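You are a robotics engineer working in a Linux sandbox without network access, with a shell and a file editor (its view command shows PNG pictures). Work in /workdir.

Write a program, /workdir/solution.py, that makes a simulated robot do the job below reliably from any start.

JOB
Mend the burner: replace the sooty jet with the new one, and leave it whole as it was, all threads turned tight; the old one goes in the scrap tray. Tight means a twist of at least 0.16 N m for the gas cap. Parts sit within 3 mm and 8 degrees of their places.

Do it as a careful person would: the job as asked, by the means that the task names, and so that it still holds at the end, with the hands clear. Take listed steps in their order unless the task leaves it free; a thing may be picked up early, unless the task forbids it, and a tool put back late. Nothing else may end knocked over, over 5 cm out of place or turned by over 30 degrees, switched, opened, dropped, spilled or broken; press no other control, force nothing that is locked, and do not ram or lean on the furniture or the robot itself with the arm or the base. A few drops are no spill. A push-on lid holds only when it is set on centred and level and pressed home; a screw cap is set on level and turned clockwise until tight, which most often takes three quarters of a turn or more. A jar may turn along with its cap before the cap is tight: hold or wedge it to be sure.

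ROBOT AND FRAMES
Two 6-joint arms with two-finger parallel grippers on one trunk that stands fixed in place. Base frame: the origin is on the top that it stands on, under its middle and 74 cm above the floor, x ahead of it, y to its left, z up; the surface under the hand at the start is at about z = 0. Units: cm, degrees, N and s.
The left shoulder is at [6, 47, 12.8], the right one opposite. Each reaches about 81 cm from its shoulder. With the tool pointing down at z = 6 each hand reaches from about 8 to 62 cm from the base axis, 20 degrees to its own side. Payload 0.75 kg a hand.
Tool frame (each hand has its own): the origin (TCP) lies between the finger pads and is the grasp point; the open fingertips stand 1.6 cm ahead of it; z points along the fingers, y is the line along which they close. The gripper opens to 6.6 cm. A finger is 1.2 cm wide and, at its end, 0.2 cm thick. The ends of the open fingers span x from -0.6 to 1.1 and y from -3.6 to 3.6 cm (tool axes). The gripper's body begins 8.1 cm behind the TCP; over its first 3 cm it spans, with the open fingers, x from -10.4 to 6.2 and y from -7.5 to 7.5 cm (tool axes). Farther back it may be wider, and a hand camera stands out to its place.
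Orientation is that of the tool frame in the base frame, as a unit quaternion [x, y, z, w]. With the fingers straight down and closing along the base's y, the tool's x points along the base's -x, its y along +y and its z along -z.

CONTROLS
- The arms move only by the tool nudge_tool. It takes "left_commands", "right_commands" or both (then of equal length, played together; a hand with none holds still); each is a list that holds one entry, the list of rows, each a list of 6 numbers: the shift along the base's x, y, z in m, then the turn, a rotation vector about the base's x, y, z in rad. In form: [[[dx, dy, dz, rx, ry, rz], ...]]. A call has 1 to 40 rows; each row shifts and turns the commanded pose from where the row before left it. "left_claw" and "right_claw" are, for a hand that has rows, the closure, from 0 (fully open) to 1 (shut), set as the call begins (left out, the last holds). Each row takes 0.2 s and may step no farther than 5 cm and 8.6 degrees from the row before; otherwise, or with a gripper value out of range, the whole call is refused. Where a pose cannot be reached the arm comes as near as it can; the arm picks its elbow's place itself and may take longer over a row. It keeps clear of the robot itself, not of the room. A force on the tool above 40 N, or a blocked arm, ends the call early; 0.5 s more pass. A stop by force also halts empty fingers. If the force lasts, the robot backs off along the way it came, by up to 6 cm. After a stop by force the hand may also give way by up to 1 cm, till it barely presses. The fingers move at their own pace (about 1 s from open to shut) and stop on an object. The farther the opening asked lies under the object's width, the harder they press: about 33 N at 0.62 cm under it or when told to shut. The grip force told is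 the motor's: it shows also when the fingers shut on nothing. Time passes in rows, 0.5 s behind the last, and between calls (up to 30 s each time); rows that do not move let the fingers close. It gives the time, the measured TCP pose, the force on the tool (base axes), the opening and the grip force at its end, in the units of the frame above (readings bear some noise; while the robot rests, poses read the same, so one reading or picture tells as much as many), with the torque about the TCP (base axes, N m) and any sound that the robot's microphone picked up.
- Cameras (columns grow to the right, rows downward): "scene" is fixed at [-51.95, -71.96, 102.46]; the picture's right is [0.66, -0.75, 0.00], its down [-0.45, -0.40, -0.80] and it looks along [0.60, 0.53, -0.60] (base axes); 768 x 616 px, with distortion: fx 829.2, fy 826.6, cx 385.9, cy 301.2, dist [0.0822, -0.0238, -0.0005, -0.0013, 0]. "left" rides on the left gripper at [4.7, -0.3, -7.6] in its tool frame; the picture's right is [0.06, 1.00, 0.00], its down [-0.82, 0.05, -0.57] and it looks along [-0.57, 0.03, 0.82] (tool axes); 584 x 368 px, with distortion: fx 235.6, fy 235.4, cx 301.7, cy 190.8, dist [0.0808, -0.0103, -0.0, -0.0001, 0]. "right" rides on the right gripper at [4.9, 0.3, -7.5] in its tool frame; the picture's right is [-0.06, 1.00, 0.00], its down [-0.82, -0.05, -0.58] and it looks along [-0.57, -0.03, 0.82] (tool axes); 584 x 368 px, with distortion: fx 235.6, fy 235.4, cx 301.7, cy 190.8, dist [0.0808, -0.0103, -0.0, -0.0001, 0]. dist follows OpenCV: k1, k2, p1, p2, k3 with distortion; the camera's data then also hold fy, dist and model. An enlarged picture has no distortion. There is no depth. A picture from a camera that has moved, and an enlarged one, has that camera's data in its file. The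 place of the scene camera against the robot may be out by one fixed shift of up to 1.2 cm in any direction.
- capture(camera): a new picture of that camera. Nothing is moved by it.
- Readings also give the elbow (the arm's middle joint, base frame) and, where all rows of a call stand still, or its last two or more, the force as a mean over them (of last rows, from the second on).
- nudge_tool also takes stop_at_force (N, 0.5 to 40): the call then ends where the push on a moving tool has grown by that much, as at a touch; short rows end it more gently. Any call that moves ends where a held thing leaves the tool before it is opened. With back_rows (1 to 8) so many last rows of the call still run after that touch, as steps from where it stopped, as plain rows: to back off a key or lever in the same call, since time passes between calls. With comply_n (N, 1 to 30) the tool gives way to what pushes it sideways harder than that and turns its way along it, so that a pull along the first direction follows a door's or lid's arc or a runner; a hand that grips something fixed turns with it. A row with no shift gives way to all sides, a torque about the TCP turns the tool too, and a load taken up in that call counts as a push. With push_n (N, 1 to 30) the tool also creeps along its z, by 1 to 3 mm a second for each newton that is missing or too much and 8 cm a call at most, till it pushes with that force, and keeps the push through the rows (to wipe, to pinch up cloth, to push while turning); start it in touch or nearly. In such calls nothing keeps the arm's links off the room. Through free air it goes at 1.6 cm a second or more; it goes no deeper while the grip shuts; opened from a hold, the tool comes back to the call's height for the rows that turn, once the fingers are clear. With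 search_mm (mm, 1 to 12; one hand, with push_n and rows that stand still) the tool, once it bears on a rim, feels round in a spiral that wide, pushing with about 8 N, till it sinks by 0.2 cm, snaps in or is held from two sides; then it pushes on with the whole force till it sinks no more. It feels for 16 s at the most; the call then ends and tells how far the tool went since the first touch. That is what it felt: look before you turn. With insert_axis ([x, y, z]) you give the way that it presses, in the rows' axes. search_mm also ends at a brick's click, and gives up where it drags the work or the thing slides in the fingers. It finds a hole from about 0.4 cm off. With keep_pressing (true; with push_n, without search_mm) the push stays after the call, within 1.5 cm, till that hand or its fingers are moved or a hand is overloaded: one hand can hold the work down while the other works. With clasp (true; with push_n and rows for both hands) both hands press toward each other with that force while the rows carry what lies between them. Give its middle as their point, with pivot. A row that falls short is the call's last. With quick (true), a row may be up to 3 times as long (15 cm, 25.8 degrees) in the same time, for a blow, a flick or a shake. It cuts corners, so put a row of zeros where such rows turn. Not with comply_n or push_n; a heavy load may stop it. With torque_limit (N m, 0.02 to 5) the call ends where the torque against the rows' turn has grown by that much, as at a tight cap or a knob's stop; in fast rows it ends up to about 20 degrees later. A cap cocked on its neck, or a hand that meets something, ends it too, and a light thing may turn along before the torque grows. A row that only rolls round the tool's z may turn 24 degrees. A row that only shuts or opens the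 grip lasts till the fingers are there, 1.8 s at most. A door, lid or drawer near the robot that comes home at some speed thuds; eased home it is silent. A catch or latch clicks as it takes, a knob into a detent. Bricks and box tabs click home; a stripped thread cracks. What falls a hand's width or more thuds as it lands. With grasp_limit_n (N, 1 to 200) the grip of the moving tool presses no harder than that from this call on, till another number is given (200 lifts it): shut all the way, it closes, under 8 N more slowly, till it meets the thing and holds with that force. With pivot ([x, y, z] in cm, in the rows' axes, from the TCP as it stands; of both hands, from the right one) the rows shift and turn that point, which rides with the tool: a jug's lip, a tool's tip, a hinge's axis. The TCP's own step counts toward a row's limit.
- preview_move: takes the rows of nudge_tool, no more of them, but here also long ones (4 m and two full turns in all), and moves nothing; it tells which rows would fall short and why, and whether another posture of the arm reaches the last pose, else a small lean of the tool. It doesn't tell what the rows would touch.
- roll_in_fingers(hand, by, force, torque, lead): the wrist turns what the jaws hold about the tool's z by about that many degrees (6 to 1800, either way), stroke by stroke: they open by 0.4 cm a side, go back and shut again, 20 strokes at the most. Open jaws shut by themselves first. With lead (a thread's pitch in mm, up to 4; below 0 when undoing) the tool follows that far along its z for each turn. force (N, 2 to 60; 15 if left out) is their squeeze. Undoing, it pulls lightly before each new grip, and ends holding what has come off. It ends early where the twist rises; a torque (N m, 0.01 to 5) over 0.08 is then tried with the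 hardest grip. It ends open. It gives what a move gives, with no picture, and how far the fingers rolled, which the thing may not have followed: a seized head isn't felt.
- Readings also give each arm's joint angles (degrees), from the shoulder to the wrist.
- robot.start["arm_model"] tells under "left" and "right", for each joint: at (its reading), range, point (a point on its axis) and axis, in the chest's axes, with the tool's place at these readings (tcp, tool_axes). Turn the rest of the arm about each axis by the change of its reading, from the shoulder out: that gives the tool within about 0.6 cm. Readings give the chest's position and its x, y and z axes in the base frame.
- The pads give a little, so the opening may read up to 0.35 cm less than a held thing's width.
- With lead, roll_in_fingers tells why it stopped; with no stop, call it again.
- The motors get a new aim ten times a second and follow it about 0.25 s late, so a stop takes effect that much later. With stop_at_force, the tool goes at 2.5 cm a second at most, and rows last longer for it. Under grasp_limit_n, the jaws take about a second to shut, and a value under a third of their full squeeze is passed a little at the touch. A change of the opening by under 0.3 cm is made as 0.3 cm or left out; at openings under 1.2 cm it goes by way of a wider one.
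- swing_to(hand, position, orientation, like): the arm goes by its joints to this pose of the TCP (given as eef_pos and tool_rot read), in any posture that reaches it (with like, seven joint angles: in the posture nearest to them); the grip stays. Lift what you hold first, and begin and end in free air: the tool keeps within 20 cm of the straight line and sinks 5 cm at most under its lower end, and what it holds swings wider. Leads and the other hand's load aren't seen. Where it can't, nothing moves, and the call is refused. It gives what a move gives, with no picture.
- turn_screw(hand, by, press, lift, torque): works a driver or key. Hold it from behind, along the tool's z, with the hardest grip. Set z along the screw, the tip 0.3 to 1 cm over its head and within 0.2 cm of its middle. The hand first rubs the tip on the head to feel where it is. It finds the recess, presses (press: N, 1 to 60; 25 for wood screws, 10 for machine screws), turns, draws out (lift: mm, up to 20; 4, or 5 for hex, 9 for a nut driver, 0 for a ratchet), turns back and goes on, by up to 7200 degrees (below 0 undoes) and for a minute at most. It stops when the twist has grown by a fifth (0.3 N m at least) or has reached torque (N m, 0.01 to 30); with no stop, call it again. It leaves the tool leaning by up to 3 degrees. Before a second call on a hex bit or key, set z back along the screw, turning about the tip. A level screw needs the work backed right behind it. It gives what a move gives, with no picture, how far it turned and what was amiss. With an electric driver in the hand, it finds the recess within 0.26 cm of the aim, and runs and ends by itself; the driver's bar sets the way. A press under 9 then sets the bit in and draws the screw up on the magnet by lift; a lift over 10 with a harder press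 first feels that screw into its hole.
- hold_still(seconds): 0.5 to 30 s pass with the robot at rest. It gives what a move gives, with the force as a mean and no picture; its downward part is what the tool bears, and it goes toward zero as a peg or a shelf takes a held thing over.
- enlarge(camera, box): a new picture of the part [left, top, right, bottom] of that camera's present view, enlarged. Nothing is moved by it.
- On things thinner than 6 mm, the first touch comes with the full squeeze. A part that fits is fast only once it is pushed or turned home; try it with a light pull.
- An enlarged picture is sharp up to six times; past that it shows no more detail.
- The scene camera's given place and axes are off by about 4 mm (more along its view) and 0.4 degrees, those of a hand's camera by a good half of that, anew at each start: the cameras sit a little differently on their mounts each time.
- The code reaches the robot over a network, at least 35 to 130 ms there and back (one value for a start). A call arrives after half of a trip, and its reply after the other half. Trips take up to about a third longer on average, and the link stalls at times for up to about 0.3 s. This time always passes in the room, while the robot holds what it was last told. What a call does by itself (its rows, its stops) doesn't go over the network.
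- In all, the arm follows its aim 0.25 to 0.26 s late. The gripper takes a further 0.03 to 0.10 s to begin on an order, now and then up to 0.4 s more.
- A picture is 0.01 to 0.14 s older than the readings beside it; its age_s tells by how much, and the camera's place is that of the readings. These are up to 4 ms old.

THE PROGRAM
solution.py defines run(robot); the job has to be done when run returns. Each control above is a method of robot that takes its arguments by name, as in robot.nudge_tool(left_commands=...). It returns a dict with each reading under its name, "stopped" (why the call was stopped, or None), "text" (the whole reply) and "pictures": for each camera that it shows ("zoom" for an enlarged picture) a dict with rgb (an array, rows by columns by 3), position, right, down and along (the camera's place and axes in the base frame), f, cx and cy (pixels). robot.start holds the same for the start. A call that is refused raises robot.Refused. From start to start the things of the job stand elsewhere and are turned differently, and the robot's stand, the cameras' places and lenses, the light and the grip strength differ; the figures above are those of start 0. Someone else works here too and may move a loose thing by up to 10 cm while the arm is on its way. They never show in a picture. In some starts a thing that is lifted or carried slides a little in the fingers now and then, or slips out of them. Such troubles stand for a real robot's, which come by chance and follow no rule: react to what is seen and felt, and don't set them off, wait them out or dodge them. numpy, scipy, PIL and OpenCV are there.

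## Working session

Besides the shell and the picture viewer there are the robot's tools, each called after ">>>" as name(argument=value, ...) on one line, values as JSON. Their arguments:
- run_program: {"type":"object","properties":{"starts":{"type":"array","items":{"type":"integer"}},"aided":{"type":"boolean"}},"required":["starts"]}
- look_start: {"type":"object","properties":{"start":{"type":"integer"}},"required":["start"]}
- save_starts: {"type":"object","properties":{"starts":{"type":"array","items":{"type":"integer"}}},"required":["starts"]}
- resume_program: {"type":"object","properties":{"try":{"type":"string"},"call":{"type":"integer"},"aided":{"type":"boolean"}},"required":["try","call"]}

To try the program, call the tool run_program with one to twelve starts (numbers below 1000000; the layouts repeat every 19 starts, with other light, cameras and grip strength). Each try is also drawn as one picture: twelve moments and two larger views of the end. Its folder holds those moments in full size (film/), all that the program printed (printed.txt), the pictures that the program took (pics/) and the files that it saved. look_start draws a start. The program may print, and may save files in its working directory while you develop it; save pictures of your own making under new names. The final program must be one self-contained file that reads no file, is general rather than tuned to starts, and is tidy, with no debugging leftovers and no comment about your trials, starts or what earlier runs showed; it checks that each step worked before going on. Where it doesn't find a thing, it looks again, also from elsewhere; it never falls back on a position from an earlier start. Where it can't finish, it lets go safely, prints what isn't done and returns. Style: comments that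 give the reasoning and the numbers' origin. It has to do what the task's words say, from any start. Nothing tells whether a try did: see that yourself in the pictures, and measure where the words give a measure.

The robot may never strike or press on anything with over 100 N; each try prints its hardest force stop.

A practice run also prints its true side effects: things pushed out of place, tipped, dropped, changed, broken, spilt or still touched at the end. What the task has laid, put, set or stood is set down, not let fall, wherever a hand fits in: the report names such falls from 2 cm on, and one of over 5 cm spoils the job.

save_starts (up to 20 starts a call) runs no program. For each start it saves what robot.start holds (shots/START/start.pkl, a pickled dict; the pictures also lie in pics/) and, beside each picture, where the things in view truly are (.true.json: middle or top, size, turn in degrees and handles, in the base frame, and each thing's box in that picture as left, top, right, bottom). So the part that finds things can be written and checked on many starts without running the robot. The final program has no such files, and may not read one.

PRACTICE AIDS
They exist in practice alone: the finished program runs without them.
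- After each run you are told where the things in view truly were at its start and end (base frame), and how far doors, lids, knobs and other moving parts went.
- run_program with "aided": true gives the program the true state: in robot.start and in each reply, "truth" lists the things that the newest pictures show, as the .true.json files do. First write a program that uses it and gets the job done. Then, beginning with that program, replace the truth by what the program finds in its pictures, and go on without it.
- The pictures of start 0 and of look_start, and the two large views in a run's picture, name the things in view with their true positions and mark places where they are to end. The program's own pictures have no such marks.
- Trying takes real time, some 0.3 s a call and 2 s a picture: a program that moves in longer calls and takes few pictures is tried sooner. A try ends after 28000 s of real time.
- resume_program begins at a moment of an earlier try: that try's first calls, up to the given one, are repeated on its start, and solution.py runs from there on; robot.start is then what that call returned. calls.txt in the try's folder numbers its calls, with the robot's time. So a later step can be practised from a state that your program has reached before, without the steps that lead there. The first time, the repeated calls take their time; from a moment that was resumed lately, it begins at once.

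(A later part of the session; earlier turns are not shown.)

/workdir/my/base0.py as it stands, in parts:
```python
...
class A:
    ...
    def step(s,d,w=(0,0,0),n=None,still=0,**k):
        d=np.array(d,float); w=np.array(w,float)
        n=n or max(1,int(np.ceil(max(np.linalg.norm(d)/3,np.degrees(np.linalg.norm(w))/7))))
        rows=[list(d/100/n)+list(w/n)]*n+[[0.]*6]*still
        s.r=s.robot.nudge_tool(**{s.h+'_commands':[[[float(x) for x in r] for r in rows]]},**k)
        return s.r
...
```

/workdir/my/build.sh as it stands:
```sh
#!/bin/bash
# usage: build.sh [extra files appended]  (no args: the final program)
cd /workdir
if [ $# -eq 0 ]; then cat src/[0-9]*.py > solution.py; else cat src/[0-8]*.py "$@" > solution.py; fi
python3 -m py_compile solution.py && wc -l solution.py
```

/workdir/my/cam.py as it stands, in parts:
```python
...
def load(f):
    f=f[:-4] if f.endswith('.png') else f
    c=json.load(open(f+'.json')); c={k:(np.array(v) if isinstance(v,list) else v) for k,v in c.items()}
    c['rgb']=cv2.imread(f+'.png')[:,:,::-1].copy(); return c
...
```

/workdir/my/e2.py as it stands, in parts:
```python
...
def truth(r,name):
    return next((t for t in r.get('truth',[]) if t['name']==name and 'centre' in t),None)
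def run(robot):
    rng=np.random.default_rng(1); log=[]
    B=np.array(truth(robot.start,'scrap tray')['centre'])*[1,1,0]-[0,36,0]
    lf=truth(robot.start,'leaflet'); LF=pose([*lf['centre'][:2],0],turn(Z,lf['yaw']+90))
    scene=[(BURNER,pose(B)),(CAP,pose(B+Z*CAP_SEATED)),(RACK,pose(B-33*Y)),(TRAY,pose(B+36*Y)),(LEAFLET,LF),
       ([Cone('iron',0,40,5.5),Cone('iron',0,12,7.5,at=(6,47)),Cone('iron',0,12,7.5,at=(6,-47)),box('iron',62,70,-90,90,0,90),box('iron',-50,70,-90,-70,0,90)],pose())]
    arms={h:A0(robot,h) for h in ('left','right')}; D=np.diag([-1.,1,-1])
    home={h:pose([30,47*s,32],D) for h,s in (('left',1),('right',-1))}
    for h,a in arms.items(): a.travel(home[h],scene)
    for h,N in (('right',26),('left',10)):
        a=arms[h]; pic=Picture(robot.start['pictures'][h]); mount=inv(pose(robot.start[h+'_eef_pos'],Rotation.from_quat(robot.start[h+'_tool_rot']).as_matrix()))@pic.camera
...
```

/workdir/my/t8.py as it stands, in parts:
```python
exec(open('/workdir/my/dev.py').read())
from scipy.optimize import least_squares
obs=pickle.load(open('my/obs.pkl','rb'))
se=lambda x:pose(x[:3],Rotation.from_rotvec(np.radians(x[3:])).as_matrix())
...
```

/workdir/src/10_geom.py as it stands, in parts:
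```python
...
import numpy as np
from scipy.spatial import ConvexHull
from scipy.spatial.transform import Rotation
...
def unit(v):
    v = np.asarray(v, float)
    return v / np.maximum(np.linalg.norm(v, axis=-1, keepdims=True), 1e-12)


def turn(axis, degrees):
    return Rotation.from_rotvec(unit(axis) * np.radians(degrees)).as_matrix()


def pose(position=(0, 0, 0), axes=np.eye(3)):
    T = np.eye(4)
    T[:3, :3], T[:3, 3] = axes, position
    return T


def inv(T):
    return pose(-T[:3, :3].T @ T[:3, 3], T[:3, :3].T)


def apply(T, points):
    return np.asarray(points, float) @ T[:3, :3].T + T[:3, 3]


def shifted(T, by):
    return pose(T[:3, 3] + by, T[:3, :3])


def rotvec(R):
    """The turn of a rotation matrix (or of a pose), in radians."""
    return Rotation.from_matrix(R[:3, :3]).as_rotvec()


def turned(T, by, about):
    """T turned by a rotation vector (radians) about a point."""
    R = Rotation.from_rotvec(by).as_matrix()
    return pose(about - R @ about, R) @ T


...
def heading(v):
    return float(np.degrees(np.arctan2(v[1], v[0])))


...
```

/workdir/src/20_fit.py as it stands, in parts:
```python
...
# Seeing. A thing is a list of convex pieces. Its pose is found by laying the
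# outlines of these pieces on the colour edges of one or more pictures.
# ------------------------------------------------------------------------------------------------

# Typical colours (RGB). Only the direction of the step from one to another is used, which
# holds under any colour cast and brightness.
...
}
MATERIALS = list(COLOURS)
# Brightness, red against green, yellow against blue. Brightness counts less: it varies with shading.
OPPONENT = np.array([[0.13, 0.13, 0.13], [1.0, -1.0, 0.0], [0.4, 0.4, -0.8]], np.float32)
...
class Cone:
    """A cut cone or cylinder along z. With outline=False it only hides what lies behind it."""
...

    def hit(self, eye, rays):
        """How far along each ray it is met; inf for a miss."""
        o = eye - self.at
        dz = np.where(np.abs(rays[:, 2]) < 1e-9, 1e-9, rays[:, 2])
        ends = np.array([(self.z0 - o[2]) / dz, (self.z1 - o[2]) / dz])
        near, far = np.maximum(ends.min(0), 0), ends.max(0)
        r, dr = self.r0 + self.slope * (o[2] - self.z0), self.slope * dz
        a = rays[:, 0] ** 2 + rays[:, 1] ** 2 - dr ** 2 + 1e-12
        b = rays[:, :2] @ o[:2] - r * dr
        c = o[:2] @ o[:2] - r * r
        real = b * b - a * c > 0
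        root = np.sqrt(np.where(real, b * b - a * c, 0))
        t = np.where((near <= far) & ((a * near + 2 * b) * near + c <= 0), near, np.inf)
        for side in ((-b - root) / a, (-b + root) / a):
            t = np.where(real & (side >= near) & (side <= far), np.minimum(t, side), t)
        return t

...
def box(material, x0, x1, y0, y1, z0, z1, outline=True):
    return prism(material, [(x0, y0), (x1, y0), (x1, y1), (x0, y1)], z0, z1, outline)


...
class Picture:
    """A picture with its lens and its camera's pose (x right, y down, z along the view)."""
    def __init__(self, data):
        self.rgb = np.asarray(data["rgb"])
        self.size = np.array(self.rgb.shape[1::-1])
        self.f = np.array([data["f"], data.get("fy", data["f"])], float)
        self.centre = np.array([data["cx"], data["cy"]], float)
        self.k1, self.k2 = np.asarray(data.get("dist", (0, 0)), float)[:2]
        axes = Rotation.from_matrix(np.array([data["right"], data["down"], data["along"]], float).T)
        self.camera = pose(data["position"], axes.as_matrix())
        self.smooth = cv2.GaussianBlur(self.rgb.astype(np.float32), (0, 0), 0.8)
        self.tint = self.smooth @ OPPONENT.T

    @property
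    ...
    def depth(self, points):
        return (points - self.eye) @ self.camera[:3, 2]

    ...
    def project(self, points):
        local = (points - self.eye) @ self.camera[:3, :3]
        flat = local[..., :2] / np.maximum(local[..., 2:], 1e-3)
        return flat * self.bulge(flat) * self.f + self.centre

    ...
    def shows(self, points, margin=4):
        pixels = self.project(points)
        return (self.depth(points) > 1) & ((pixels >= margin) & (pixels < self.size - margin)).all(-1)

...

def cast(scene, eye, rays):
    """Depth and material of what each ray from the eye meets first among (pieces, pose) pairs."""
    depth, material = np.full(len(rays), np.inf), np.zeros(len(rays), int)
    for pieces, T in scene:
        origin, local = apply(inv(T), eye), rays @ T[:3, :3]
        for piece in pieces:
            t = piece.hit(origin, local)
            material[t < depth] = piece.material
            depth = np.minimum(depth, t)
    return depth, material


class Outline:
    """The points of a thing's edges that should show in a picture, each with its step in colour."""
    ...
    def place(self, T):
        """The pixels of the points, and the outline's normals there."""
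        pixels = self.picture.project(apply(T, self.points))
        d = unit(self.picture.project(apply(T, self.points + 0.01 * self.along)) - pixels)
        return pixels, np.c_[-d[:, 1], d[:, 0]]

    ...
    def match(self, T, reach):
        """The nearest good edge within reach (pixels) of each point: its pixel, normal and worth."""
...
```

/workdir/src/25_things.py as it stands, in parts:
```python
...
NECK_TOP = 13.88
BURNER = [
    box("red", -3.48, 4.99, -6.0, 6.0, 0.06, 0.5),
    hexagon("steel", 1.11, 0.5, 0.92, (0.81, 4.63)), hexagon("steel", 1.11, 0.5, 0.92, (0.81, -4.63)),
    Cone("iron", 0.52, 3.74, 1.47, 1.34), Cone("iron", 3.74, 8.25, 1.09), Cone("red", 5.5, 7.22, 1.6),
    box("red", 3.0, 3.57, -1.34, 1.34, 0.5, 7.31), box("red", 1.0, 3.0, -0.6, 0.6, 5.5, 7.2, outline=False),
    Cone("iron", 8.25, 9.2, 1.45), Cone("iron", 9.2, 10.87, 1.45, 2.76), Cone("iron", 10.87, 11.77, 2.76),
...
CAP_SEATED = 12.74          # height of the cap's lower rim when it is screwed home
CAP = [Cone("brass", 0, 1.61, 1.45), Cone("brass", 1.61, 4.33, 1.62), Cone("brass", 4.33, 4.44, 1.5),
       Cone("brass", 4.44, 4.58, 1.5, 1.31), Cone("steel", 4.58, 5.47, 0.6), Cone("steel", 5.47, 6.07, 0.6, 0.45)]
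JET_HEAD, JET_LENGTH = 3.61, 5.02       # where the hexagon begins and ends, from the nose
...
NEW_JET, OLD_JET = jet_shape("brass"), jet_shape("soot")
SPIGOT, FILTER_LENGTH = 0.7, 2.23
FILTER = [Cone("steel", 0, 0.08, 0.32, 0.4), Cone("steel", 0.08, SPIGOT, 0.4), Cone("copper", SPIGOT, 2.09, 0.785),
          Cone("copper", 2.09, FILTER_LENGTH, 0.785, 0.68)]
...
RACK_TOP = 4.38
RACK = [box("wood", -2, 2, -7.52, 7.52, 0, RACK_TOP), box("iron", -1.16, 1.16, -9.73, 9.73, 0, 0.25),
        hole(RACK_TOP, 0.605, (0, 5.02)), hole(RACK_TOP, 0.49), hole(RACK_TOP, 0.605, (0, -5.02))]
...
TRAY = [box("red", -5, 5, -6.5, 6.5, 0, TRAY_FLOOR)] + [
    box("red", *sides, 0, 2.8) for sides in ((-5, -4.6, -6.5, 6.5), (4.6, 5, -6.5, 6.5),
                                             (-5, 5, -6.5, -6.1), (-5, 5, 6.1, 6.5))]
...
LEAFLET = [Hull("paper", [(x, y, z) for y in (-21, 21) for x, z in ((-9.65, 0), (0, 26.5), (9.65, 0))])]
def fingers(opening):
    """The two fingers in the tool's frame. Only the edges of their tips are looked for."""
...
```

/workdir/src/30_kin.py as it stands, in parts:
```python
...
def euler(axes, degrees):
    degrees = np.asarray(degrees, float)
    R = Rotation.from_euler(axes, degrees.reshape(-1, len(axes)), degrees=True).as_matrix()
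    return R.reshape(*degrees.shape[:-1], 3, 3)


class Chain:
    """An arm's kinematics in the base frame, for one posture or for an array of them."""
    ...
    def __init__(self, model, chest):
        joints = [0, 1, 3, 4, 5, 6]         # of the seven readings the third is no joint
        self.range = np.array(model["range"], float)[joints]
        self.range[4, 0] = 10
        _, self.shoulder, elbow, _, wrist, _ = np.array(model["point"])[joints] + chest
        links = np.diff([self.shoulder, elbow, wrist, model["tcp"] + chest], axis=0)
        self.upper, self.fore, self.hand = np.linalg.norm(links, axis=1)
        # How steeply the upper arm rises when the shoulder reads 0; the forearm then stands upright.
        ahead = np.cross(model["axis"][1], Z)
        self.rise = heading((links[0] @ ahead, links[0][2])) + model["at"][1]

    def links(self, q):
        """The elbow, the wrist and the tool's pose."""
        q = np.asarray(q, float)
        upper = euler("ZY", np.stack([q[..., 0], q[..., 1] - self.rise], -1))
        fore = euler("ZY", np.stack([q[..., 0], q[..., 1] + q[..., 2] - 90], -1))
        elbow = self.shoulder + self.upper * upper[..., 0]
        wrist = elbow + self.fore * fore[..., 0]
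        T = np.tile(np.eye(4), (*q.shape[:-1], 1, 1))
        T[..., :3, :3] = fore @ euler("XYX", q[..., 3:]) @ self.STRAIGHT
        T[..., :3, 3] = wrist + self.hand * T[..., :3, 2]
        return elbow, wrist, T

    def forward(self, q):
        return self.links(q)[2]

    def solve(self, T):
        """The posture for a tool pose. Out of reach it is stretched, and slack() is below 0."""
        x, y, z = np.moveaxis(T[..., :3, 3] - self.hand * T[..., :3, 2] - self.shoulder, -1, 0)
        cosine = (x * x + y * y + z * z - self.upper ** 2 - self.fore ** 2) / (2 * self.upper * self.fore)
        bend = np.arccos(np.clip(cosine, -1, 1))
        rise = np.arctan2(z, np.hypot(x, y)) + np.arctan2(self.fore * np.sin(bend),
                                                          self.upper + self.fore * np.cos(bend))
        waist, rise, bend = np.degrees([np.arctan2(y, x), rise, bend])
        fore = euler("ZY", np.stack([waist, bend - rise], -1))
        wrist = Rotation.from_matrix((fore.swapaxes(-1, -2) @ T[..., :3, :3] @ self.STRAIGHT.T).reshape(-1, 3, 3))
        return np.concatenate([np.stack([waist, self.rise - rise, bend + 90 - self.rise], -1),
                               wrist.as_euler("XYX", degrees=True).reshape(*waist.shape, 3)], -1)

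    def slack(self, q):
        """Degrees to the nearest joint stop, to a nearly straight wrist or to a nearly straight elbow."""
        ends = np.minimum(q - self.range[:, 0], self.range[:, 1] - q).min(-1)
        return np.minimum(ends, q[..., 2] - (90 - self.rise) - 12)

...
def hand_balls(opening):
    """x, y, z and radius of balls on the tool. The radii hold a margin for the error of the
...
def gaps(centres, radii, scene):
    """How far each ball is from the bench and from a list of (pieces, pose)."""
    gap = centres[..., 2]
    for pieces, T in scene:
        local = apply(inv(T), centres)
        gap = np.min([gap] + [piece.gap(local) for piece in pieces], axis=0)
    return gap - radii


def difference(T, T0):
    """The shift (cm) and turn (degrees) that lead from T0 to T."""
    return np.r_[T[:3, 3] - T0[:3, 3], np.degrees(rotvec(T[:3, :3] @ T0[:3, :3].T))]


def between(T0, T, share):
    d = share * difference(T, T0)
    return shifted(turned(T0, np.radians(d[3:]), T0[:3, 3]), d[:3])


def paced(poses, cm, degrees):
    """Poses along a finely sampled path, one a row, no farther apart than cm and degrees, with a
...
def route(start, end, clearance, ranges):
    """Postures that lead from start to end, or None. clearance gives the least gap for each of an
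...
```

View /workdir/my/t.png

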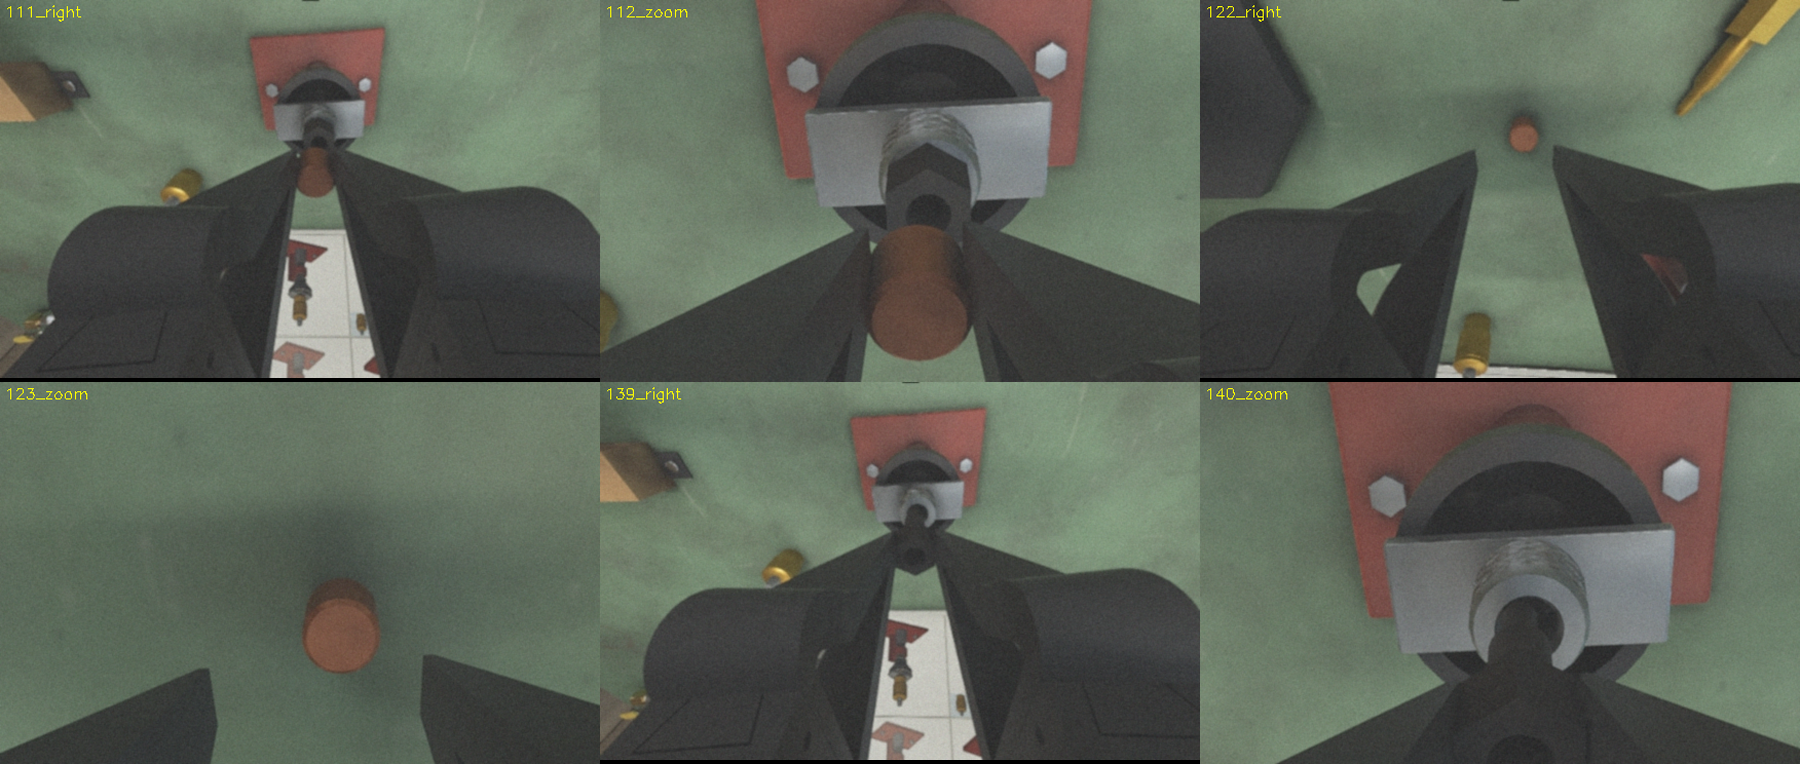

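```bash
cd /workdir; export OMP_NUM_THREADS=1; python3 - <<'E'
s=open('src/10_geom.py').read()
s=s.replace("from scipy.spatial import ConvexHull","from scipy.optimize import least_squares\nfrom scipy.spatial import ConvexHull")
s=s.replace('''def shifted(T, by):
    return pose(T[:3, 3] + by, T[:3, :3])
''','''def shifted(T, by):
    """One pose or an array of them, shifted."""
    T = T.copy()
    T[..., :3, 3] += by
    return T
''')
open('src/10_geom.py','w').write(s)
s=open('src/20_fit.py').read()
a=s.index('# Typical colours'); b=s.index('MATERIALS = ')
s=s[:a]+'''# Typical colours (RGB). Only the steps from one to another are used, which hold under any
# colour cast and brightness.
COLOURS = {
    "table": (108, 133, 108), "red": (122, 73, 68), "steel": (128, 130, 132), "iron": (60, 61, 60),
    "hole": (28, 28, 28), "brass": (126, 105, 54), "copper": (142, 94, 66), "soot": (49, 48, 45),
    "finger": (50, 51, 51), "wood": (150, 122, 86), "paper": (182, 186, 178),
}
'''+s[b:]
s=s.replace('''        self.tint = self.smooth @ OPPONENT.T
''','''        self.tint = self.smooth @ OPPONENT.T
''')
s=s.replace('''def cast(scene, eye, rays):''','''def hues(rgb):
    """Red and blue against green, and brightness, as logarithms: the light only adds to these."""
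    r, g, b = np.moveaxis(np.log(np.asarray(rgb, np.float32) + 8), -1, 0)
    return np.stack([r - g, b - g, g], -1)


def likeness(picture, *materials):
    """For each material, a map of how surely a pixel shows it. The green of the bench sets the
    white balance."""
    seen = hues(picture.smooth)
    green = (seen[..., 0] < -0.04) & (seen[..., 1] < -0.08)
    if green.any():
        seen += hues(COLOURS["table"]) - np.median(seen[green], axis=0)
    odds = {name: np.exp(-0.5 * (((seen - hues(rgb)) / np.float32([0.12, 0.1, 0.3])) ** 2).sum(-1))
            for name, rgb in COLOURS.items() if name not in ("iron", "hole", "finger", "steel")}
    return [odds[name] / (sum(odds.values()) + 0.02) for name in materials]


def sample(picture, image, points):
    """The values of an image at the pixels of a table of points; 0 where these are out of view."""
    pixels = picture.project(points).astype(np.float32)
    return cv2.remap(image, pixels, None, cv2.INTER_LINEAR) * picture.shows(points)


def cast(scene, eye, rays):''')
open('src/20_fit.py','w').write(s)

s=open('src/30_kin.py').read()
s=s.replace('''        self.rise = heading((links[0] @ ahead, links[0][2])) + model["at"][1]

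    def links(self, q):
        """The elbow, the wrist and the tool's pose."""
        q = np.asarray(q, float)
''','''        self.rise = heading((links[0] @ ahead, links[0][2])) + model["at"][1]
        self.set_errors(np.zeros(18))

    def set_errors(self, errors):
        """Six joint offsets, then a shift and a turn of the arm's foot, then the same of its tool."""
        self.offsets = errors[:6]
        self.foot = shifted(turned(np.eye(4), np.radians(errors[9:12]), self.shoulder), errors[6:9])
        self.tip = shifted(turned(np.eye(4), np.radians(errors[15:]), np.zeros(3)), errors[12:15])

    def links(self, q):
        """The elbow, the wrist and the tool's pose."""
        q = q + self.offsets
''')
s=s.replace("        return elbow, wrist, T\n","        return apply(self.foot, elbow), apply(self.foot, wrist), self.foot @ T @ self.tip\n")
s=s.replace('''        x, y, z = np.moveaxis(T[..., :3, 3]''','''        T = inv(self.foot) @ T @ inv(self.tip)
        x, y, z = np.moveaxis(T[..., :3, 3]''')
s=s.replace('''.reshape(*waist.shape, 3)], -1)
''','''.reshape(*waist.shape, 3)], -1) - self.offsets
''')
s=s.replace('''    gap = centres[..., 2]
    for pieces, T in scene:
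        local = apply(inv(T), centres)
        gap = np.min([gap] + [piece.gap(local) for piece in pieces], axis=0)
    return gap - radii
''','''    gap = centres[..., 2].copy()
    for pieces, T in scene:
        local = apply(inv(T), centres)
        for piece in pieces:
            np.minimum(gap, piece.gap(local), out=gap)
    return gap - radii
''')
open('src/30_kin.py','w').write(s)
E
cat > src/40_arm.py <<'E'
class Failed(Exception):
    """A step of the job could not be done."""


class Lost(Exception):
    """The part in the hand has slipped out."""


class Arm:
    """An arm with its hand and camera. Tool poses are true ones, as far as its errors are learned."""
    OPEN = 6.6
    # Friction makes each joint trail its command by about this many degrees, whichever way it runs.
    TRAIL = np.array([0.1, 0.6, 0.45, 0.2, 0.3, 0.25])
    # After running this many degrees one way a joint is surely past its sticking.
    RUN_UP = np.array([0.9, 1.6, 1.4, 1.2, 1.4, 1.2])

    def __init__(self, robot, side):
        self.robot, self.side = robot, side
        model, chest = robot.start["arm_model"][side], np.array(robot.start["chest position"])
        self.told, self.chain = Chain(model, chest), Chain(model, chest)
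        self.load = self.hold = None        # the part in the fingers, and its pose in the tool's frame
        self.sightings = []                 # postures, each with the burner's pose in the tool's frame
        self.note(robot.start)
        self.forget_aim()
        self.lens = Picture(robot.start["pictures"][side])
        self.mount = self.told_mount = inv(self.told.forward(self.q)) @ self.lens.camera

    @property
    def tool(self):
        return self.chain.forward(self.q)

    def note(self, reply):
        axes = Rotation.from_quat(reply[f"{self.side}_tool_rot"]).as_matrix()
        self.q = self.told.solve(pose(reply[f"{self.side}_eef_pos"], axes))
        self.opening = reply[f"{self.side}_opening"]
        if self.load:
            self.load.pose = self.tool @ self.hold

    def forget_aim(self):
        """The command (aim) is the posture that is meant, plus the sag found so far, plus the
        trail for the way that each joint ran last. A stop sets it to where the arm is."""
        self.aim, self.meant, self.sag, self.way = self.q, self.q, np.zeros(6), np.zeros(6)

    def send(self, steps, **options):
        """Plays steps (cm and degrees); False if the arm was stopped."""
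        rows = [np.r_[step[:3] / 100, np.radians(step[3:])].tolist() for step in steps]
        for first in range(0, len(rows), 40):
            reply = self.robot.nudge_tool(**{f"{self.side}_commands": [rows[first:first + 40]]}, **options)
            self.note(reply)
            if reply["stopped"]:
                self.forget_aim()
                if self.load:
                    self.robot_still()
            if self.load and self.opening < self.load.width / 2:
                self.load.pose, self.load = None, None
                raise Lost
            if reply["stopped"]:
                return False
        return True

    def robot_still(self):
        self.note(self.robot.hold_still(seconds=0.8))

    def play(self, *legs, cm=3.5, degrees=7.5, **options):
        """Runs along each leg, a list of postures, with a short halt after it."""
        steps = []
        for leg in legs:
            aims = [self.aim]
            for q in leg:
                self.way, self.meant = np.clip(self.way + (q - self.meant) / 0.15, -1, 1), q
                aims.append(q + self.sag + self.way * self.TRAIL)
            poses = self.told.forward(np.array(aims))
            poses = [poses[0]] + paced(poses, cm, degrees)
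            steps += [difference(b, a) for a, b in zip(poses, poses[1:])] + [np.zeros(6)]
            self.aim = aims[-1]
        return self.send(steps, **options)

    def balls(self):
        hand = hand_balls(self.opening)
        if not self.load:
            return hand
        axis = np.linspace(0.6, self.load.length - 0.6, 4)[:, None] * Z
        return np.vstack([hand, np.c_[apply(self.hold, axis), np.full(4, self.load.width / 2 + 0.2)]])

    def travel(self, q, scene):
        """Goes to a posture round whatever is in the way."""
        for _ in range(3):
            hand = self.balls()
            way = route(self.meant, q, lambda p: gaps(*self.chain.balls(p, hand), scene).min(-1), self.chain.range)
            if way is None:
                break
            if self.play(way):
                return
        raise Failed(f"the {self.side} arm finds no free way")

    def glide(self, T, cm=0.8, **options):
        """Takes the tool to T in a straight line."""
        start = self.chain.forward(self.meant)
        line = np.array([between(start, T, share) for share in np.linspace(0, 1, 13)[1:]])
        return self.play(self.chain.solve(line), cm=cm, degrees=3, **options)

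    def home_in(self, T, back, tolerance, point=np.zeros(3)):
        """Brings a point of the tool to where T puts it, coming from the shift back. The joints
        stick and then jump, so small corrections don't work; but the same run-up ends at the same
        place, so it is repeated with the last miss added."""
        goal = self.chain.solve(T)
        away = self.chain.solve(shifted(T, back)) - goal
        start = goal + np.where(away < -0.1 * self.RUN_UP, -1, 1) * np.maximum(np.abs(away), self.RUN_UP)
        for _ in range(5):
            if not self.play(np.linspace(self.meant, start, 6), np.linspace(start, goal, 8), cm=1.2, degrees=3):
                return False
            self.sag = self.sag + goal - self.q
            miss = apply(self.tool, point) - apply(T, point)
            along = miss @ unit(back)
            if (np.linalg.norm(miss - along * unit(back)) < tolerance and abs(along) < 0.1 + tolerance
                    and np.linalg.norm(difference(self.tool, T)[3:]) < 1.2):
                break
        return True

    def roll(self, degrees, advance=0.0, step=22, **options):
        """Turns the last joint alone, while the tool advances (cm) along its z."""
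        n = int(np.ceil(abs(degrees) / step))
        T = self.told.forward(self.aim)
        before, self.aim = self.aim, self.told.solve(shifted(T, advance * T[:3, 2])) + degrees * np.eye(6)[5]
        self.meant = self.meant + self.aim - before
        return self.send([np.r_[advance * T[:3, 2], degrees * T[:3, 2]] / n] * n + [np.zeros(6)], **options)

    def jaws(self, opening, **options):
        self.load = None
        closure = float(np.clip(1 - opening / self.OPEN, 0, 1))
        self.send([np.zeros(6)] * 2, **{f"{self.side}_claw": closure}, **options)

    def picture(self, point=None, radius=0.0):
        """A picture of the hand's camera: the whole view, or enlarged to a radius (cm) round a point."""
        if point is None:
            picture = Picture(self.robot.capture(camera=self.side)["pictures"][self.side])
        else:
            lens = self.lens
            lens.camera = self.tool @ self.mount
            share = np.clip(2 * radius * lens.f[0] / max(lens.depth(point), 1) / lens.size[1], 1 / 6, 1)
            size = (share * lens.size).astype(int)
            corner = np.clip(lens.project(point) - size / 2, 0, lens.size - size).astype(int)
            reply = self.robot.enlarge(camera=self.side, box=np.r_[corner, corner + size].tolist())
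            picture = Picture(reply["pictures"]["zoom"])
        # A picture gives the hand's pose with more digits than the readings do.
        self.q = self.told.solve(picture.camera @ inv(self.told_mount))
        picture.camera = self.tool @ self.mount
        return picture

    def find_fingers(self):
        """Learns from the open fingertips how the camera truly sits on its mount, to about 0.2 mm."""
        tips, T = 1.6 * Z, self.tool
        picture = self.picture(apply(T, tips), 3.2)
        T = self.tool
        found = best_fit([picture], fingers(self.opening), tips, [(T, 0.25, 0.25)], (), 0.7)
        if found.support > 0.8:
            self.mount = inv(found.pose) @ picture.camera
        return found.support > 0.8


def calibrate(arms, burner):
    """Sets the arms' errors, and the place of the upright burner, so that all sightings agree."""
    # Means and spreads of the errors (see Chain.set_errors) as many views of the burner show them.
    mean = np.r_[np.zeros(6), 0, 0, -0.33, np.zeros(3), 0, 0, -0.28, np.zeros(3)]
    spread = np.r_[0.5, 0.4, 0.4, 2.5, 2.5, 2.5, 0.55, 0.3, 0.2, 0.3, 0.3, 0.01, 0.06, 0.06, 0.12, 0.25, 0.25, 0.1]
    arms = [arm for arm in arms if arm.sightings]
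    first, yaw = burner.pose[:2, 3].copy(), heading(burner.pose[:, 0])

    def misfit(x):
        burner.pose = pose((*(first + 5 * x[:2]), 0), turn(Z, yaw + 10 * x[2]))
        misses = []
        for arm, errors in zip(arms, x[3:].reshape(-1, 18)):
            arm.chain.set_errors(mean + spread * errors)
            for q, seen in arm.sightings:
                D = inv(burner.pose) @ arm.chain.forward(q) @ seen
                misses += [(apply(D, burner.pivot) - burner.pivot) / 0.05, np.degrees(rotvec(D)) / 0.15]
        # The inverse hyperbolic sine tames a bad sighting.
        return np.r_[2 * np.arcsinh(np.ravel(misses) / 2), x]

    misfit(least_squares(misfit, np.zeros(3 + 18 * len(arms)), max_nfev=15).x)


E
cat > src/50_see.py <<'E'
# ------------------------------------------------------------------------------------------------
# The bench: what is where, and how to find out.
# ------------------------------------------------------------------------------------------------
SEEN = 0.62     # a fit counts if this share of the outline is found; true ones reach 0.7 to 1


class Thing:
    def __init__(self, name, pieces, material, height, radius, blob):
        """Its middle is at that height and it fits in that radius round it. From above it shows as
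        a patch of the material, blob cm wide."""
        self.name, self.pieces, self.material = name, pieces, material
        self.pivot, self.radius, self.blob = height * Z, radius, blob
        self.pose = None

    @property
    def middle(self):
        return apply(self.pose, self.pivot)

    def guesses(self, spot, sure):
        """Poses (with their spreads) in which it may stand at a spot of the bench, in groups to be
        tried one after another. sure is how well the camera's pose is known, in cm."""
        return [[(pose((*spot, 0), turn(Z, yaw)), (3, 3, sure), (2 * sure, 2 * sure, 10)) for yaw in yaws]
                for yaws in ([0], range(15, 360, 15))]


class Part(Thing):
    def __init__(self, name, pieces, material, length, width, grip, shoulder, rest, lean=0.0):
        """It is gripped across that width at the height grip, with the fingers clear of the height
        shoulder. Lying, its middle rests that high and its axis rises by lean degrees."""
        super().__init__(name, pieces, material, length / 2, length / 2 + 0.7, (length + width) / 2)
        self.length, self.width, self.grip, self.shoulder = length, width, grip, shoulder
        self.rest, self.lean = rest, lean
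        self.place = None       # the Place that it was last known to be in

    def lying(self, spot, towards, floor=0.0):
        """Its pose lying at a spot with its top end towards a heading; its y axis points up."""
        axes = turn(Z, towards) @ turn(Y, 90 - self.lean) @ turn(Z, 90)
        return pose(np.r_[spot, floor + self.rest] - axes @ self.pivot, axes)

    def guesses(self, spot, sure):
        lying = [(self.lying(spot, towards), (1, 0.15 + sure, 1), (5, 20, 10)) for towards in range(0, 360, 20)]
        standing = [(pose((*spot, z), turn(X, over)), (1, 1, 0.1 + sure), (2, 2, 30))
                    for z, over in ((0, 0), (self.length, 180))]
        return [lying + standing]


class Bench:
    # What stands fixed round the work: the trunk, the arms' feet, and the walls behind and beside.
    FIXED = [Cone("iron", 0, 45, 5.5), box("iron", 62, 70, -90, 90, 0, 90), box("iron", -50, 70, -90, -72, 0, 90)] + [
        Cone("iron", 0, top, r, at=(6, y)) for y in (47, -47) for top, r in ((2.5, 11), (12, 7.5))]
    # Spots to look at, one after another, when something is sought.
    SURVEY = (("right", 24, -14), ("right", 22, -34), ("left", 24, 28), ("left", 25, 4), ("right", 38, -18),
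              ("right", 10, -14), ("right", 38, -42), ("left", 38, 14), ("left", 10, 16), ("left", 38, 40))

    def __init__(self, robot):
        self.robot = robot
        self.arms = {side: Arm(robot, side) for side in ("left", "right")}
        self.burner = Thing("burner", BURNER, "red", 8.0, 10.0, 9.0)
        self.rack = Thing("rack", RACK, "wood", RACK_TOP, 8.5, 6.0)
        self.tray = Thing("scrap tray", TRAY, "red", 1.5, 8.5, 10.0)
        self.leaflet = Thing("leaflet", LEAFLET, "paper", 13.0, 25.0, 30.0)
        self.cap = Part("gas cap", CAP, "brass", 6.07, 3.24, 2.7, 1.7, 1.62)
        self.filter = Part("gas filter", FILTER, "copper", FILTER_LENGTH, 1.57, 1.45, SPIGOT, 0.785)
        self.old_jet = Part("sooty jet", OLD_JET, "soot", JET_LENGTH, 1.6, 4.35, JET_HEAD, 0.62, 8.6)
        self.new_jet = Part("new jet", NEW_JET, "brass", JET_LENGTH, 1.6, 4.35, JET_HEAD, 0.62, 8.6)
        self.things = [self.burner, self.rack, self.tray, self.leaflet,
                       self.cap, self.filter, self.old_jet, self.new_jet]
        self.sure = 1.5         # cm by which a hand camera's pose may be off
        self.active = None

    def scene(self, *without):
        return [(thing.pieces, thing.pose) for thing in self.things if thing.pose is not None and thing not in without]

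    def obstacles(self, *without):
        """The scene, with stand-ins for the tall things and the rack as long as they are not found."""
        unknown = [piece for thing, piece in ((self.leaflet, box("iron", 38, 70, -45, 35, 0, 27)),
                                              (self.burner, box("iron", 15, 38, -25, 15, 0, 19)),
                                              (self.rack, box("iron", 12, 45, -60, 50, 0, 4.5))) if thing.pose is None]
        return self.scene(*without) + [(self.FIXED + unknown, np.eye(4))]

    def others(self, arm, *without):
        """What may hide a thing from this arm's camera, or lie behind it."""
        return self.scene(*without) + [(fingers(arm.opening), arm.tool)]

    def park(self, arm):
        home = pose((30, arm.chain.shoulder[1], 32), np.diag([-1.0, 1, -1]))
        arm.travel(arm.chain.solve(home), self.obstacles(arm.load))

    def travel(self, arm, q):
        """One arm works at a time, and the other waits outside its reach."""
        if self.active not in (None, arm):
            self.park(self.active)
        self.active = arm
        arm.travel(q, self.obstacles(arm.load))

    def views(self, arm, point, distance, elevations):
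        """Postures in which the camera has a free view of a point, clear above the fingertips."""
        tools = []
        for elevation in elevations:
            for azimuth in range(0, 360, 20):
                for spin in (0, 90, 180, 270):
                    sight = turn(Z, azimuth) @ turn(Y, 90 + elevation)
                    axes = sight @ turn(Z, spin) @ turn(Y, 20)
                    eye = point - distance * sight[:, 2]
                    tools.append(pose(eye - axes @ arm.mount[:3, 3], axes))
        q = arm.chain.solve(np.array(tools))
        q = q[arm.chain.slack(q) > 8]
        q = q[gaps(*arm.chain.balls(q, arm.balls()), self.obstacles(arm.load)).min(-1) > 3]
        eyes = (arm.chain.forward(q) @ arm.mount)[:, :3, 3] if len(q) else np.zeros((0, 3))
        hidden = cast(self.scene(arm.load), point, eyes - point)[0]
        return q[(hidden > 1) | (hidden < 1e-6)]

    def face(self, arm, point, distance):
        """Points the camera at a point from above, with little travel; False if it can't."""
        for elevations in ((65, 80), (35, 50)):
            q = self.views(arm, np.asarray(point, float), distance, elevations)
            if len(q):
                self.travel(arm, q[np.argmin(np.linalg.norm(q - arm.q, axis=1) + np.abs(q[:, 3]) / 2)])
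                return True
        return False

    def look(self, arm, thing, guesses, reach, level=False, pictures=None, tries=2):
        """Fits a thing in an enlarged picture and, if it is seen, notes its pose."""
        middle = apply(guesses[0][0], thing.pivot)
        pictures = pictures or [arm.picture(middle, thing.radius + reach)]
        found = best_fit(pictures, thing.pieces, thing.pivot, guesses, self.others(arm, thing), reach, level, tries)
        if found.support > SEEN:
            thing.pose = found.pose
        return found.support > SEEN

    def patches(self, arm, picture, thing):
        """The spots of the bench at which a picture shows a patch like this thing, the best first."""
        cell = 0.4
        grid = np.stack(np.meshgrid(np.arange(-4, 60, cell), np.arange(-62, 62, cell), indexing="ij"), -1)
        points = np.dstack([grid, np.full(grid.shape[:2], min(thing.pivot[2], 0.8))])
        like = sample(picture, likeness(picture, thing.material)[0], points)
        # Leave out what known things explain; the burner's flat foot and the tray may have parts on them.
        known = self.others(arm, thing, self.tray) + [(self.FIXED, np.eye(4))]
        some = like > 0.05
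        like[some] *= cast(known, picture.eye, points[some] - picture.eye)[0] > 1
        inner, outer = (cv2.GaussianBlur(like, (0, 0), k * thing.blob / cell) for k in (0.25, 0.75))
        score = inner - 1.3 * outer
        peaks = (score >= cv2.dilate(score, np.ones((11, 11)))) & (score > 0.06)
        return grid[peaks][np.argsort(-score[peaks])[:3]]

    def spot(self, arm, thing, picture=None):
        """Looks for a thing from where the arm is."""
        picture = picture or arm.picture()
        reach = thing.blob / 2
        for spot in self.patches(arm, picture, thing):
            groups = thing.guesses(spot, self.sure)
            zoom = [arm.picture(apply(groups[0][0][0], thing.pivot), thing.radius + reach)]
            if any(self.look(arm, thing, guesses, reach, True, zoom, tries=4) for guesses in groups):
                return True
        return False

    def seek(self, *things):
        """Looks from one place after another till these things are found."""
        for thing in things:
            thing.pose = None
        for distance in (40, 30):
            for side, x, y in self.SURVEY:
                arm = self.arms[side]
                if self.face(arm, (x, y, 0), distance):
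                    picture = arm.picture()
                    things = [thing for thing in things if not self.spot(arm, thing, picture)]
                if not things:
                    return
        raise Failed("not found: " + ", ".join(thing.name for thing in things))

    def find_leaflet(self, pictures):
        """Tries many poses for the leaflet: its face must look like paper, and what borders it not."""
        def on_face(y, up):
            y, up = np.meshgrid(y, up)
            return np.stack([-9.65 * (1 - np.maximum(up, 0)) + 26.5 * np.minimum(up, 0), y,
                             26.5 * np.maximum(up, 0)], -1).reshape(-1, 3)

        across, rising = np.linspace(-19.5, 19.5, 10), np.linspace(0.05, 0.93, 5)
        inside, outside = on_face(across, rising), np.vstack([on_face(across, [-0.06, 1.07]), on_face([-23, 23], rising)])
        maps = [np.subtract(paper, table + wood) for paper, table, wood in
                (likeness(p, "paper", "table", "wood") for p in pictures)]
        rng, best = np.random.default_rng(0), np.array([55.0, 0, 0])
        for spread in (1, 0.25, 0.08):
            tries = best + spread * rng.uniform(-1, 1, (2500, 3)) * (18, 40, 35)
            axes, origins = euler("Z", tries[:, 2:]).swapaxes(1, 2), tries[:, None] * (1, 1, 0)
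            score = sum(sign * sample(p, image, points @ axes + origins).mean(1)
                        for p, image in zip(pictures, maps) for sign, points in ((1, inside), (-1, outside)))
            best = tries[np.argmax(score)]
        if score.max() > 0.6:
            self.leaflet.pose = pose((*best[:2], 0), turn(Z, best[2]))

    def sight_burner(self, arm):
        """Adds a view of the whole burner to the arm's sightings, and calibrates anew."""
        burner, before = self.burner, self.burner.pose
        whole = Thing("", BURNER + [piece.raised(CAP_SEATED) for piece in CAP], "red", 9.0, 10.5, 0)
        burner.pose, unsure = None, 2.5 / (1 + len(arm.sightings))
        seen = self.look(arm, whole, [(before, 1.5, 3)], unsure)
        burner.pose = before
        if seen:
            arm.sightings.append((arm.q, inv(arm.tool) @ whole.pose))
            calibrate(self.arms.values(), burner)

    def learn(self, arm):
        """Looks at the bolted burner with the wrist bent in different ways, to learn the arm's errors."""
        tried = [np.zeros(6)]
        for elevations in ((60, 70), (45, 60), (25, 35), (45, 60), (25, 45), (35, 70), (50, 60)):
            if len(arm.sightings) == 4:
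                return
            q = self.views(arm, self.burner.middle, 27, elevations)
            if len(q):
                novelty = np.min([np.linalg.norm((q - p)[:, 3:], axis=1) for p in tried], axis=0)
                tried.append(q[np.argmax(np.minimum(novelty, 110) - 0.4 * np.linalg.norm(q - arm.q, axis=1))])
                self.travel(arm, tried[-1])
                self.sight_burner(arm)
        if len(arm.sightings) < 2:
            raise Failed(f"the {arm.side} camera does not make out the burner")

    def anchor(self, arm, pictures):
        """Fits the burner, and shifts the arm's model by what is still amiss in this posture."""
        burner = self.burner
        found = best_fit(pictures, burner.pieces, NECK_TOP * Z, [(burner.pose, 0.12, 0.2)],
                         self.others(arm, burner), 0.35)
        if found.support > SEEN:
            D = burner.pose @ inv(found.pose)
            arm.chain.foot = D @ arm.chain.foot
            for picture in pictures:
                picture.camera = D @ picture.camera
            if arm.load:
                arm.load.pose = arm.tool @ arm.hold
        return found.support > SEEN

    def survey(self):
        for arm in self.arms.values():
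            self.park(arm)
        scene = Picture(self.robot.capture(camera="scene")["pictures"]["scene"])
        self.find_leaflet([scene])
        self.seek(self.burner)
        pictures = [scene]
        for side in ("left", "right"):
            arm = self.arms[side]
            spots = ((self.burner.middle + (0, y, -8)) for y in np.sign(arm.chain.shoulder[1]) * np.array([18, 10, 26]))
            if not any(self.face(arm, spot, 40) and arm.find_fingers() for spot in spots):
                raise Failed(f"the {side} camera does not make out its fingers")
            self.learn(arm)
        self.sure = 0.15
        self.seek(self.rack, self.new_jet, self.tray)


E
python3 - <<'E'
s=open('/workdir/src/20_fit.py').read()
s=s.replace('''    def hit(self, eye, rays):
        """How far along each ray it is met''','''    def raised(self, by):
        return Cone(MATERIALS[self.material], self.z0 + by, self.z1 + by, self.r0, self.r1)

    def hit(self, eye, rays):
        """How far along each ray it is met''')
open('/workdir/src/20_fit.py','w').write(s)
E
cat > my/dbg.py <<'E'


# ---- development only ----
import pickle, time, traceback, os
np.set_printoptions(precision=2,suppress=True,linewidth=200)
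LOG=open('log.txt','w'); NOW=[0.]; NFIT=[0]; NCALL=[0]; BENCH=[None]
def say(*a):
    print(f'{NOW[0]:6.1f} #{NCALL[0]}',*a,file=LOG,flush=True)
def overlay(p,scene,text=''):
    im=(255*(p.rgb[:,:,::-1]/255.)**.75).astype(np.uint8).copy()
    pieces,T=scene[0]; o=Outline(p,pieces,T,scene[1:])
    if len(o.points):
        px,n=o.place(T); m,_,w=o.match(T,3)
        for a,b,c in zip(px,m,w):
            ok=c>.3 and np.linalg.norm(a-b)<1.5
            cv2.circle(im,tuple((a*16).astype(int)),14,(0,255,255) if ok else (255,0,255),-1,cv2.LINE_AA,4)
    cv2.putText(im,text,(5,16),0,.55,(255,255,255),1)
    return im
_best_fit=best_fit
def best_fit(pictures,pieces,pivot,guesses,others,reach,*a,**k):
    t=time.process_time(); f=_best_fit(pictures,pieces,pivot,guesses,others,reach,*a,**k); NFIT[0]+=1
    name=next((n for n in ('BURNER','CAP','FILTER','OLD_JET','NEW_JET','RACK','TRAY') if globals()[n] is pieces),'fingers' if len(pieces)==4 else 'whole')
    G=guesses[0][0]; d=apply(f.pose,pivot)-apply(G,pivot)
    say(f'  fit{NFIT[0]} {name} sup {f.support:.2f} at',apply(f.pose,pivot),'moved',d,'rot',np.degrees(rotvec(f.pose@inv(G))).round(1),'z',f.pose[:3,2],f'{time.process_time()-t:.1f}s')
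    for i,p in enumerate(pictures): cv2.imwrite(f'fit{NFIT[0]:03d}{"abc"[i]}_{name}.jpg',overlay(p,[(pieces,f.pose)]+list(others),f'{NFIT[0]} {name} {f.support:.2f}'),[1,88])
    pickle.dump(dict(pics=[{k:v for k,v in p.__dict__.items() if k not in('smooth','tint','rgb')}|dict(jpg=cv2.imencode('.png',p.rgb)[1]) for p in pictures],name=name,pivot=pivot,guesses=guesses,others=[(next((n for n in ('BURNER','CAP','FILTER','OLD_JET','NEW_JET','RACK','TRAY','LEAFLET') if globals()[n] is q),None) or float(q[0].corners[0,1]*2+.02),T) for q,T in others],reach=reach,a=a,k=k,pose=f.pose,support=f.support),open(f'fit{NFIT[0]:03d}.pkl','wb')) if KEEP else None
    return f
KEEP=False
class Spy:
    def __init__(s,robot): s._r=robot; s.start=robot.start; s.Refused=robot.Refused; s.truth={}
    def __getattr__(s,n):
        f=getattr(s._r,n)
        def g(**k):
            r=f(**k); NOW[0]=r.get('time_s',NOW[0]); NCALL[0]+=1; s.last=r
            for t in r.get('truth',[]) or []:
                if 'centre' in t: s.truth[t['name']]=t
            if n not in('capture','enlarge'):
                h='left' if 'left_commands' in k else 'right' if 'right_commands' in k else (BENCH[0].active.side if BENCH[0] and BENCH[0].active else 'right')
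                o={a:b for a,b in k.items() if 'commands' not in a}; snd=[l for l in r['text'].split('\n') if 'sound' in l or 'heard' in l or 'felt' in l]
                say('   ',n[:5],h[0],len(k.get(h+'_commands',[[]])[0]),o or '','F',np.array(r[h+'_contact_force']).round(0),'Tz',r[h+'_ft_torque'][2],'op',r[h+'_opening'],'STOP '+r['stopped'] if r['stopped'] else '',*snd)
            return r
        return g
def trace(cls,*names):
    for n in names:
        def w(f,n):
            def g(self,*a,**k):
                say('>',n,*[getattr(x,'name',None) or getattr(x,'side','') for x in a if hasattr(x,'name') or hasattr(x,'side')])
                if isinstance(self,Bench): BENCH[0]=self
                return f(self,*a,**k)
            return g
        setattr(cls,n,w(getattr(cls,n),n))
_home=Arm.home_in
def home_in(self,T,back,tol,point=np.zeros(3)):
    play=self.play; out=[]
    def p(*a,**k):
        r=play(*a,**k); out.append(apply(self.tool,point)-apply(T,point)); return r
    self.play=p
    try: return _home(self,T,back,tol,point)
    finally: del self.play; say('  home_in',*out,'rot',difference(self.tool,T)[3:].round(1),'sag',self.sag)
Arm.home_in=home_in
trace(Bench,'seek','learn','spot','park')
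E
cat > my/e3.py <<'E'
def run(robot):
    robot=Spy(robot); b=Bench(robot)
    try:
        b.survey()
        for t in b.things:
            if t.pose is not None: print(t.name,t.pose[:3,3],t.middle,round(heading(t.pose[:,0]),1),round(heading(t.pose[:,2]),1))
        for a in b.arms.values(): say(a.side,a.chain.offsets,a.chain.foot[:3,3],a.chain.tip[:3,3],len(a.sightings))
        a=b.arms['right']; B=b.burner.pose[:3,3]; rad=heading(B-a.chain.shoulder); D=np.diag([-1.,1,-1])
        for R in (turn(Z,rad)@turn(Y,-15)@D, turn(Z,rad+50)@turn(Y,-75)@D@turn(Z,180)):
            T=pose(B+Z*24,R); b.travel(a,a.chain.solve(T)); say('q',a.q)
            for k in range(4):
                a.home_in(shifted(T,np.r_[np.random.uniform(-.2,.2,2),-1.5]),Z*1.5,.02)
                G=shifted(a.chain.forward(a.meant),-Z*1.); a.glide(G); say('glide',difference(a.tool,G))
    except Exception: print(traceback.format_exc())
E
my/build.sh my/dbg.py my/e3.py
```

```text
1143 solution.py
```

>>> run_program(starts=[0,2,12], aided=true)

```text
start 0: the program ran to its end; ended at 44 s after 24 calls; force stops 0; side effects: none; picture: runs/013_start0/film.png
truly, at the start (base frame, cm): new jet middle [24.2, -4.5, 1.0], turned 98.0 degrees; gas cap middle [27.0, 2.0, 15.8], turned -90.0 degrees; scrap tray top [27.0, 38.0, 0.4], turned -90.0 degrees; leaflet middle [52.1, 1.7, 13.3], turned -92.0 degrees; scrap tray middle [27.0, 38.0, 1.4], turned -90.0 degrees
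truly, at the end (base frame, cm): new jet middle [24.2, -4.5, 1.0], turned 98.0 degrees; gas cap middle [27.0, 2.0, 15.8], turned -90.0 degrees; scrap tray top [27.0, 38.0, 0.4], turned -90.0 degrees; scrap tray middle [27.0, 38.0, 1.4], turned -90.0 degrees; leaflet middle [52.1, 1.7, 13.3], turned -92.0 degrees
Traceback (most recent call last):
  File "solution.py", line 1133, in run
    b.survey()
    ~~~~~~~~^^
  File "solution.py", line 1064, in survey
    self.learn(arm)
    ~~~~~~~~~~^^^^^
  File "solution.py", line 1117, in g
    return f(self,*a,**k)
  File "solution.py", line 1036, in learn
    raise Failed(f"the {arm.side} camera does not make out the burner")
<run_path>.Failed: the left camera does not make out the burner

start 2: the program ran to its end; ended at 179 s after 93 calls; force stops 0; side effects: none; picture: runs/013_start2/film.png
truly, at the start (base frame, cm): new jet middle [25.0, -37.4, 0.6], turned 81.0 degrees; gas cap middle [22.0, -8.0, 15.8], turned -90.0 degrees; scrap tray top [22.0, 28.0, 0.4], turned -90.0 degrees; scrap tray middle [22.0, 28.0, 1.4], turned -90.0 degrees; leaflet middle [56.8, 1.5, 13.3], turned -77.0 degrees
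truly, at the end (base frame, cm): new jet middle [25.0, -37.4, 0.6], turned 81.0 degrees; gas cap middle [22.0, -8.0, 15.8], turned -90.0 degrees; scrap tray top [22.0, 28.0, 0.4], turned -90.0 degrees; scrap tray middle [22.0, 28.0, 1.4], turned -90.0 degrees; leaflet middle [56.8, 1.5, 13.3], turned -77.0 degrees
burner [21.92 -7.82  0.  ] [21.92 -7.82  8.  ] 0.2 0.0
rack [ 22.08 -40.84  -0.08] [ 22.08 -40.84   4.3 ] 0.1 -155.3
scrap tray [21.28 -7.21 -0.  ] [21.28 -7.21  1.5 ] 0.1 -18.3
leaflet [62.98  1.28  0.  ] [62.98  1.28 13.  ] 8.5 0.0
new jet [ 24.67 -39.69   0.11] [ 25.02 -37.24   0.51] 171.7 81.8

start 12: the program ran to its end; ended at 197 s after 97 calls; force stops 0; side effects: none; picture: runs/013_start12/film.png
truly, at the start (base frame, cm): new jet middle [9.3, -15.1, 0.6], turned 160.0 degrees; gas cap middle [22.0, -13.0, 15.8], turned -90.0 degrees; scrap tray top [22.0, 23.0, 0.4], turned -90.0 degrees; leaflet middle [52.6, -16.8, 13.3], turned -91.0 degrees; scrap tray middle [22.0, 23.0, 1.4], turned -90.0 degrees
truly, at the end (base frame, cm): new jet middle [9.3, -15.1, 0.6], turned 160.0 degrees; gas cap middle [22.0, -13.0, 15.8], turned -90.0 degrees; scrap tray top [22.0, 23.0, 0.4], turned -90.0 degrees; leaflet middle [52.6, -16.8, 13.3], turned -91.0 degrees; scrap tray middle [22.0, 23.0, 1.4], turned -90.0 degrees
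burner [ 22.17 -12.7    0.  ] [ 22.17 -12.7    8.  ] 0.3 0.0
rack [ 22.31 -45.66  -0.08] [ 22.31 -45.66   4.3 ] 0.1 -178.7
scrap tray [21.96 23.36  0.01] [21.96 23.36  1.51] 0.3 -140.2
leaflet [ 53.11 -16.94   0.  ] [ 53.11 -16.94  13.  ] -1.8 0.0
new jet [ 11.61 -15.64   0.31] [  9.27 -14.78   0.64] -110.3 159.8
```

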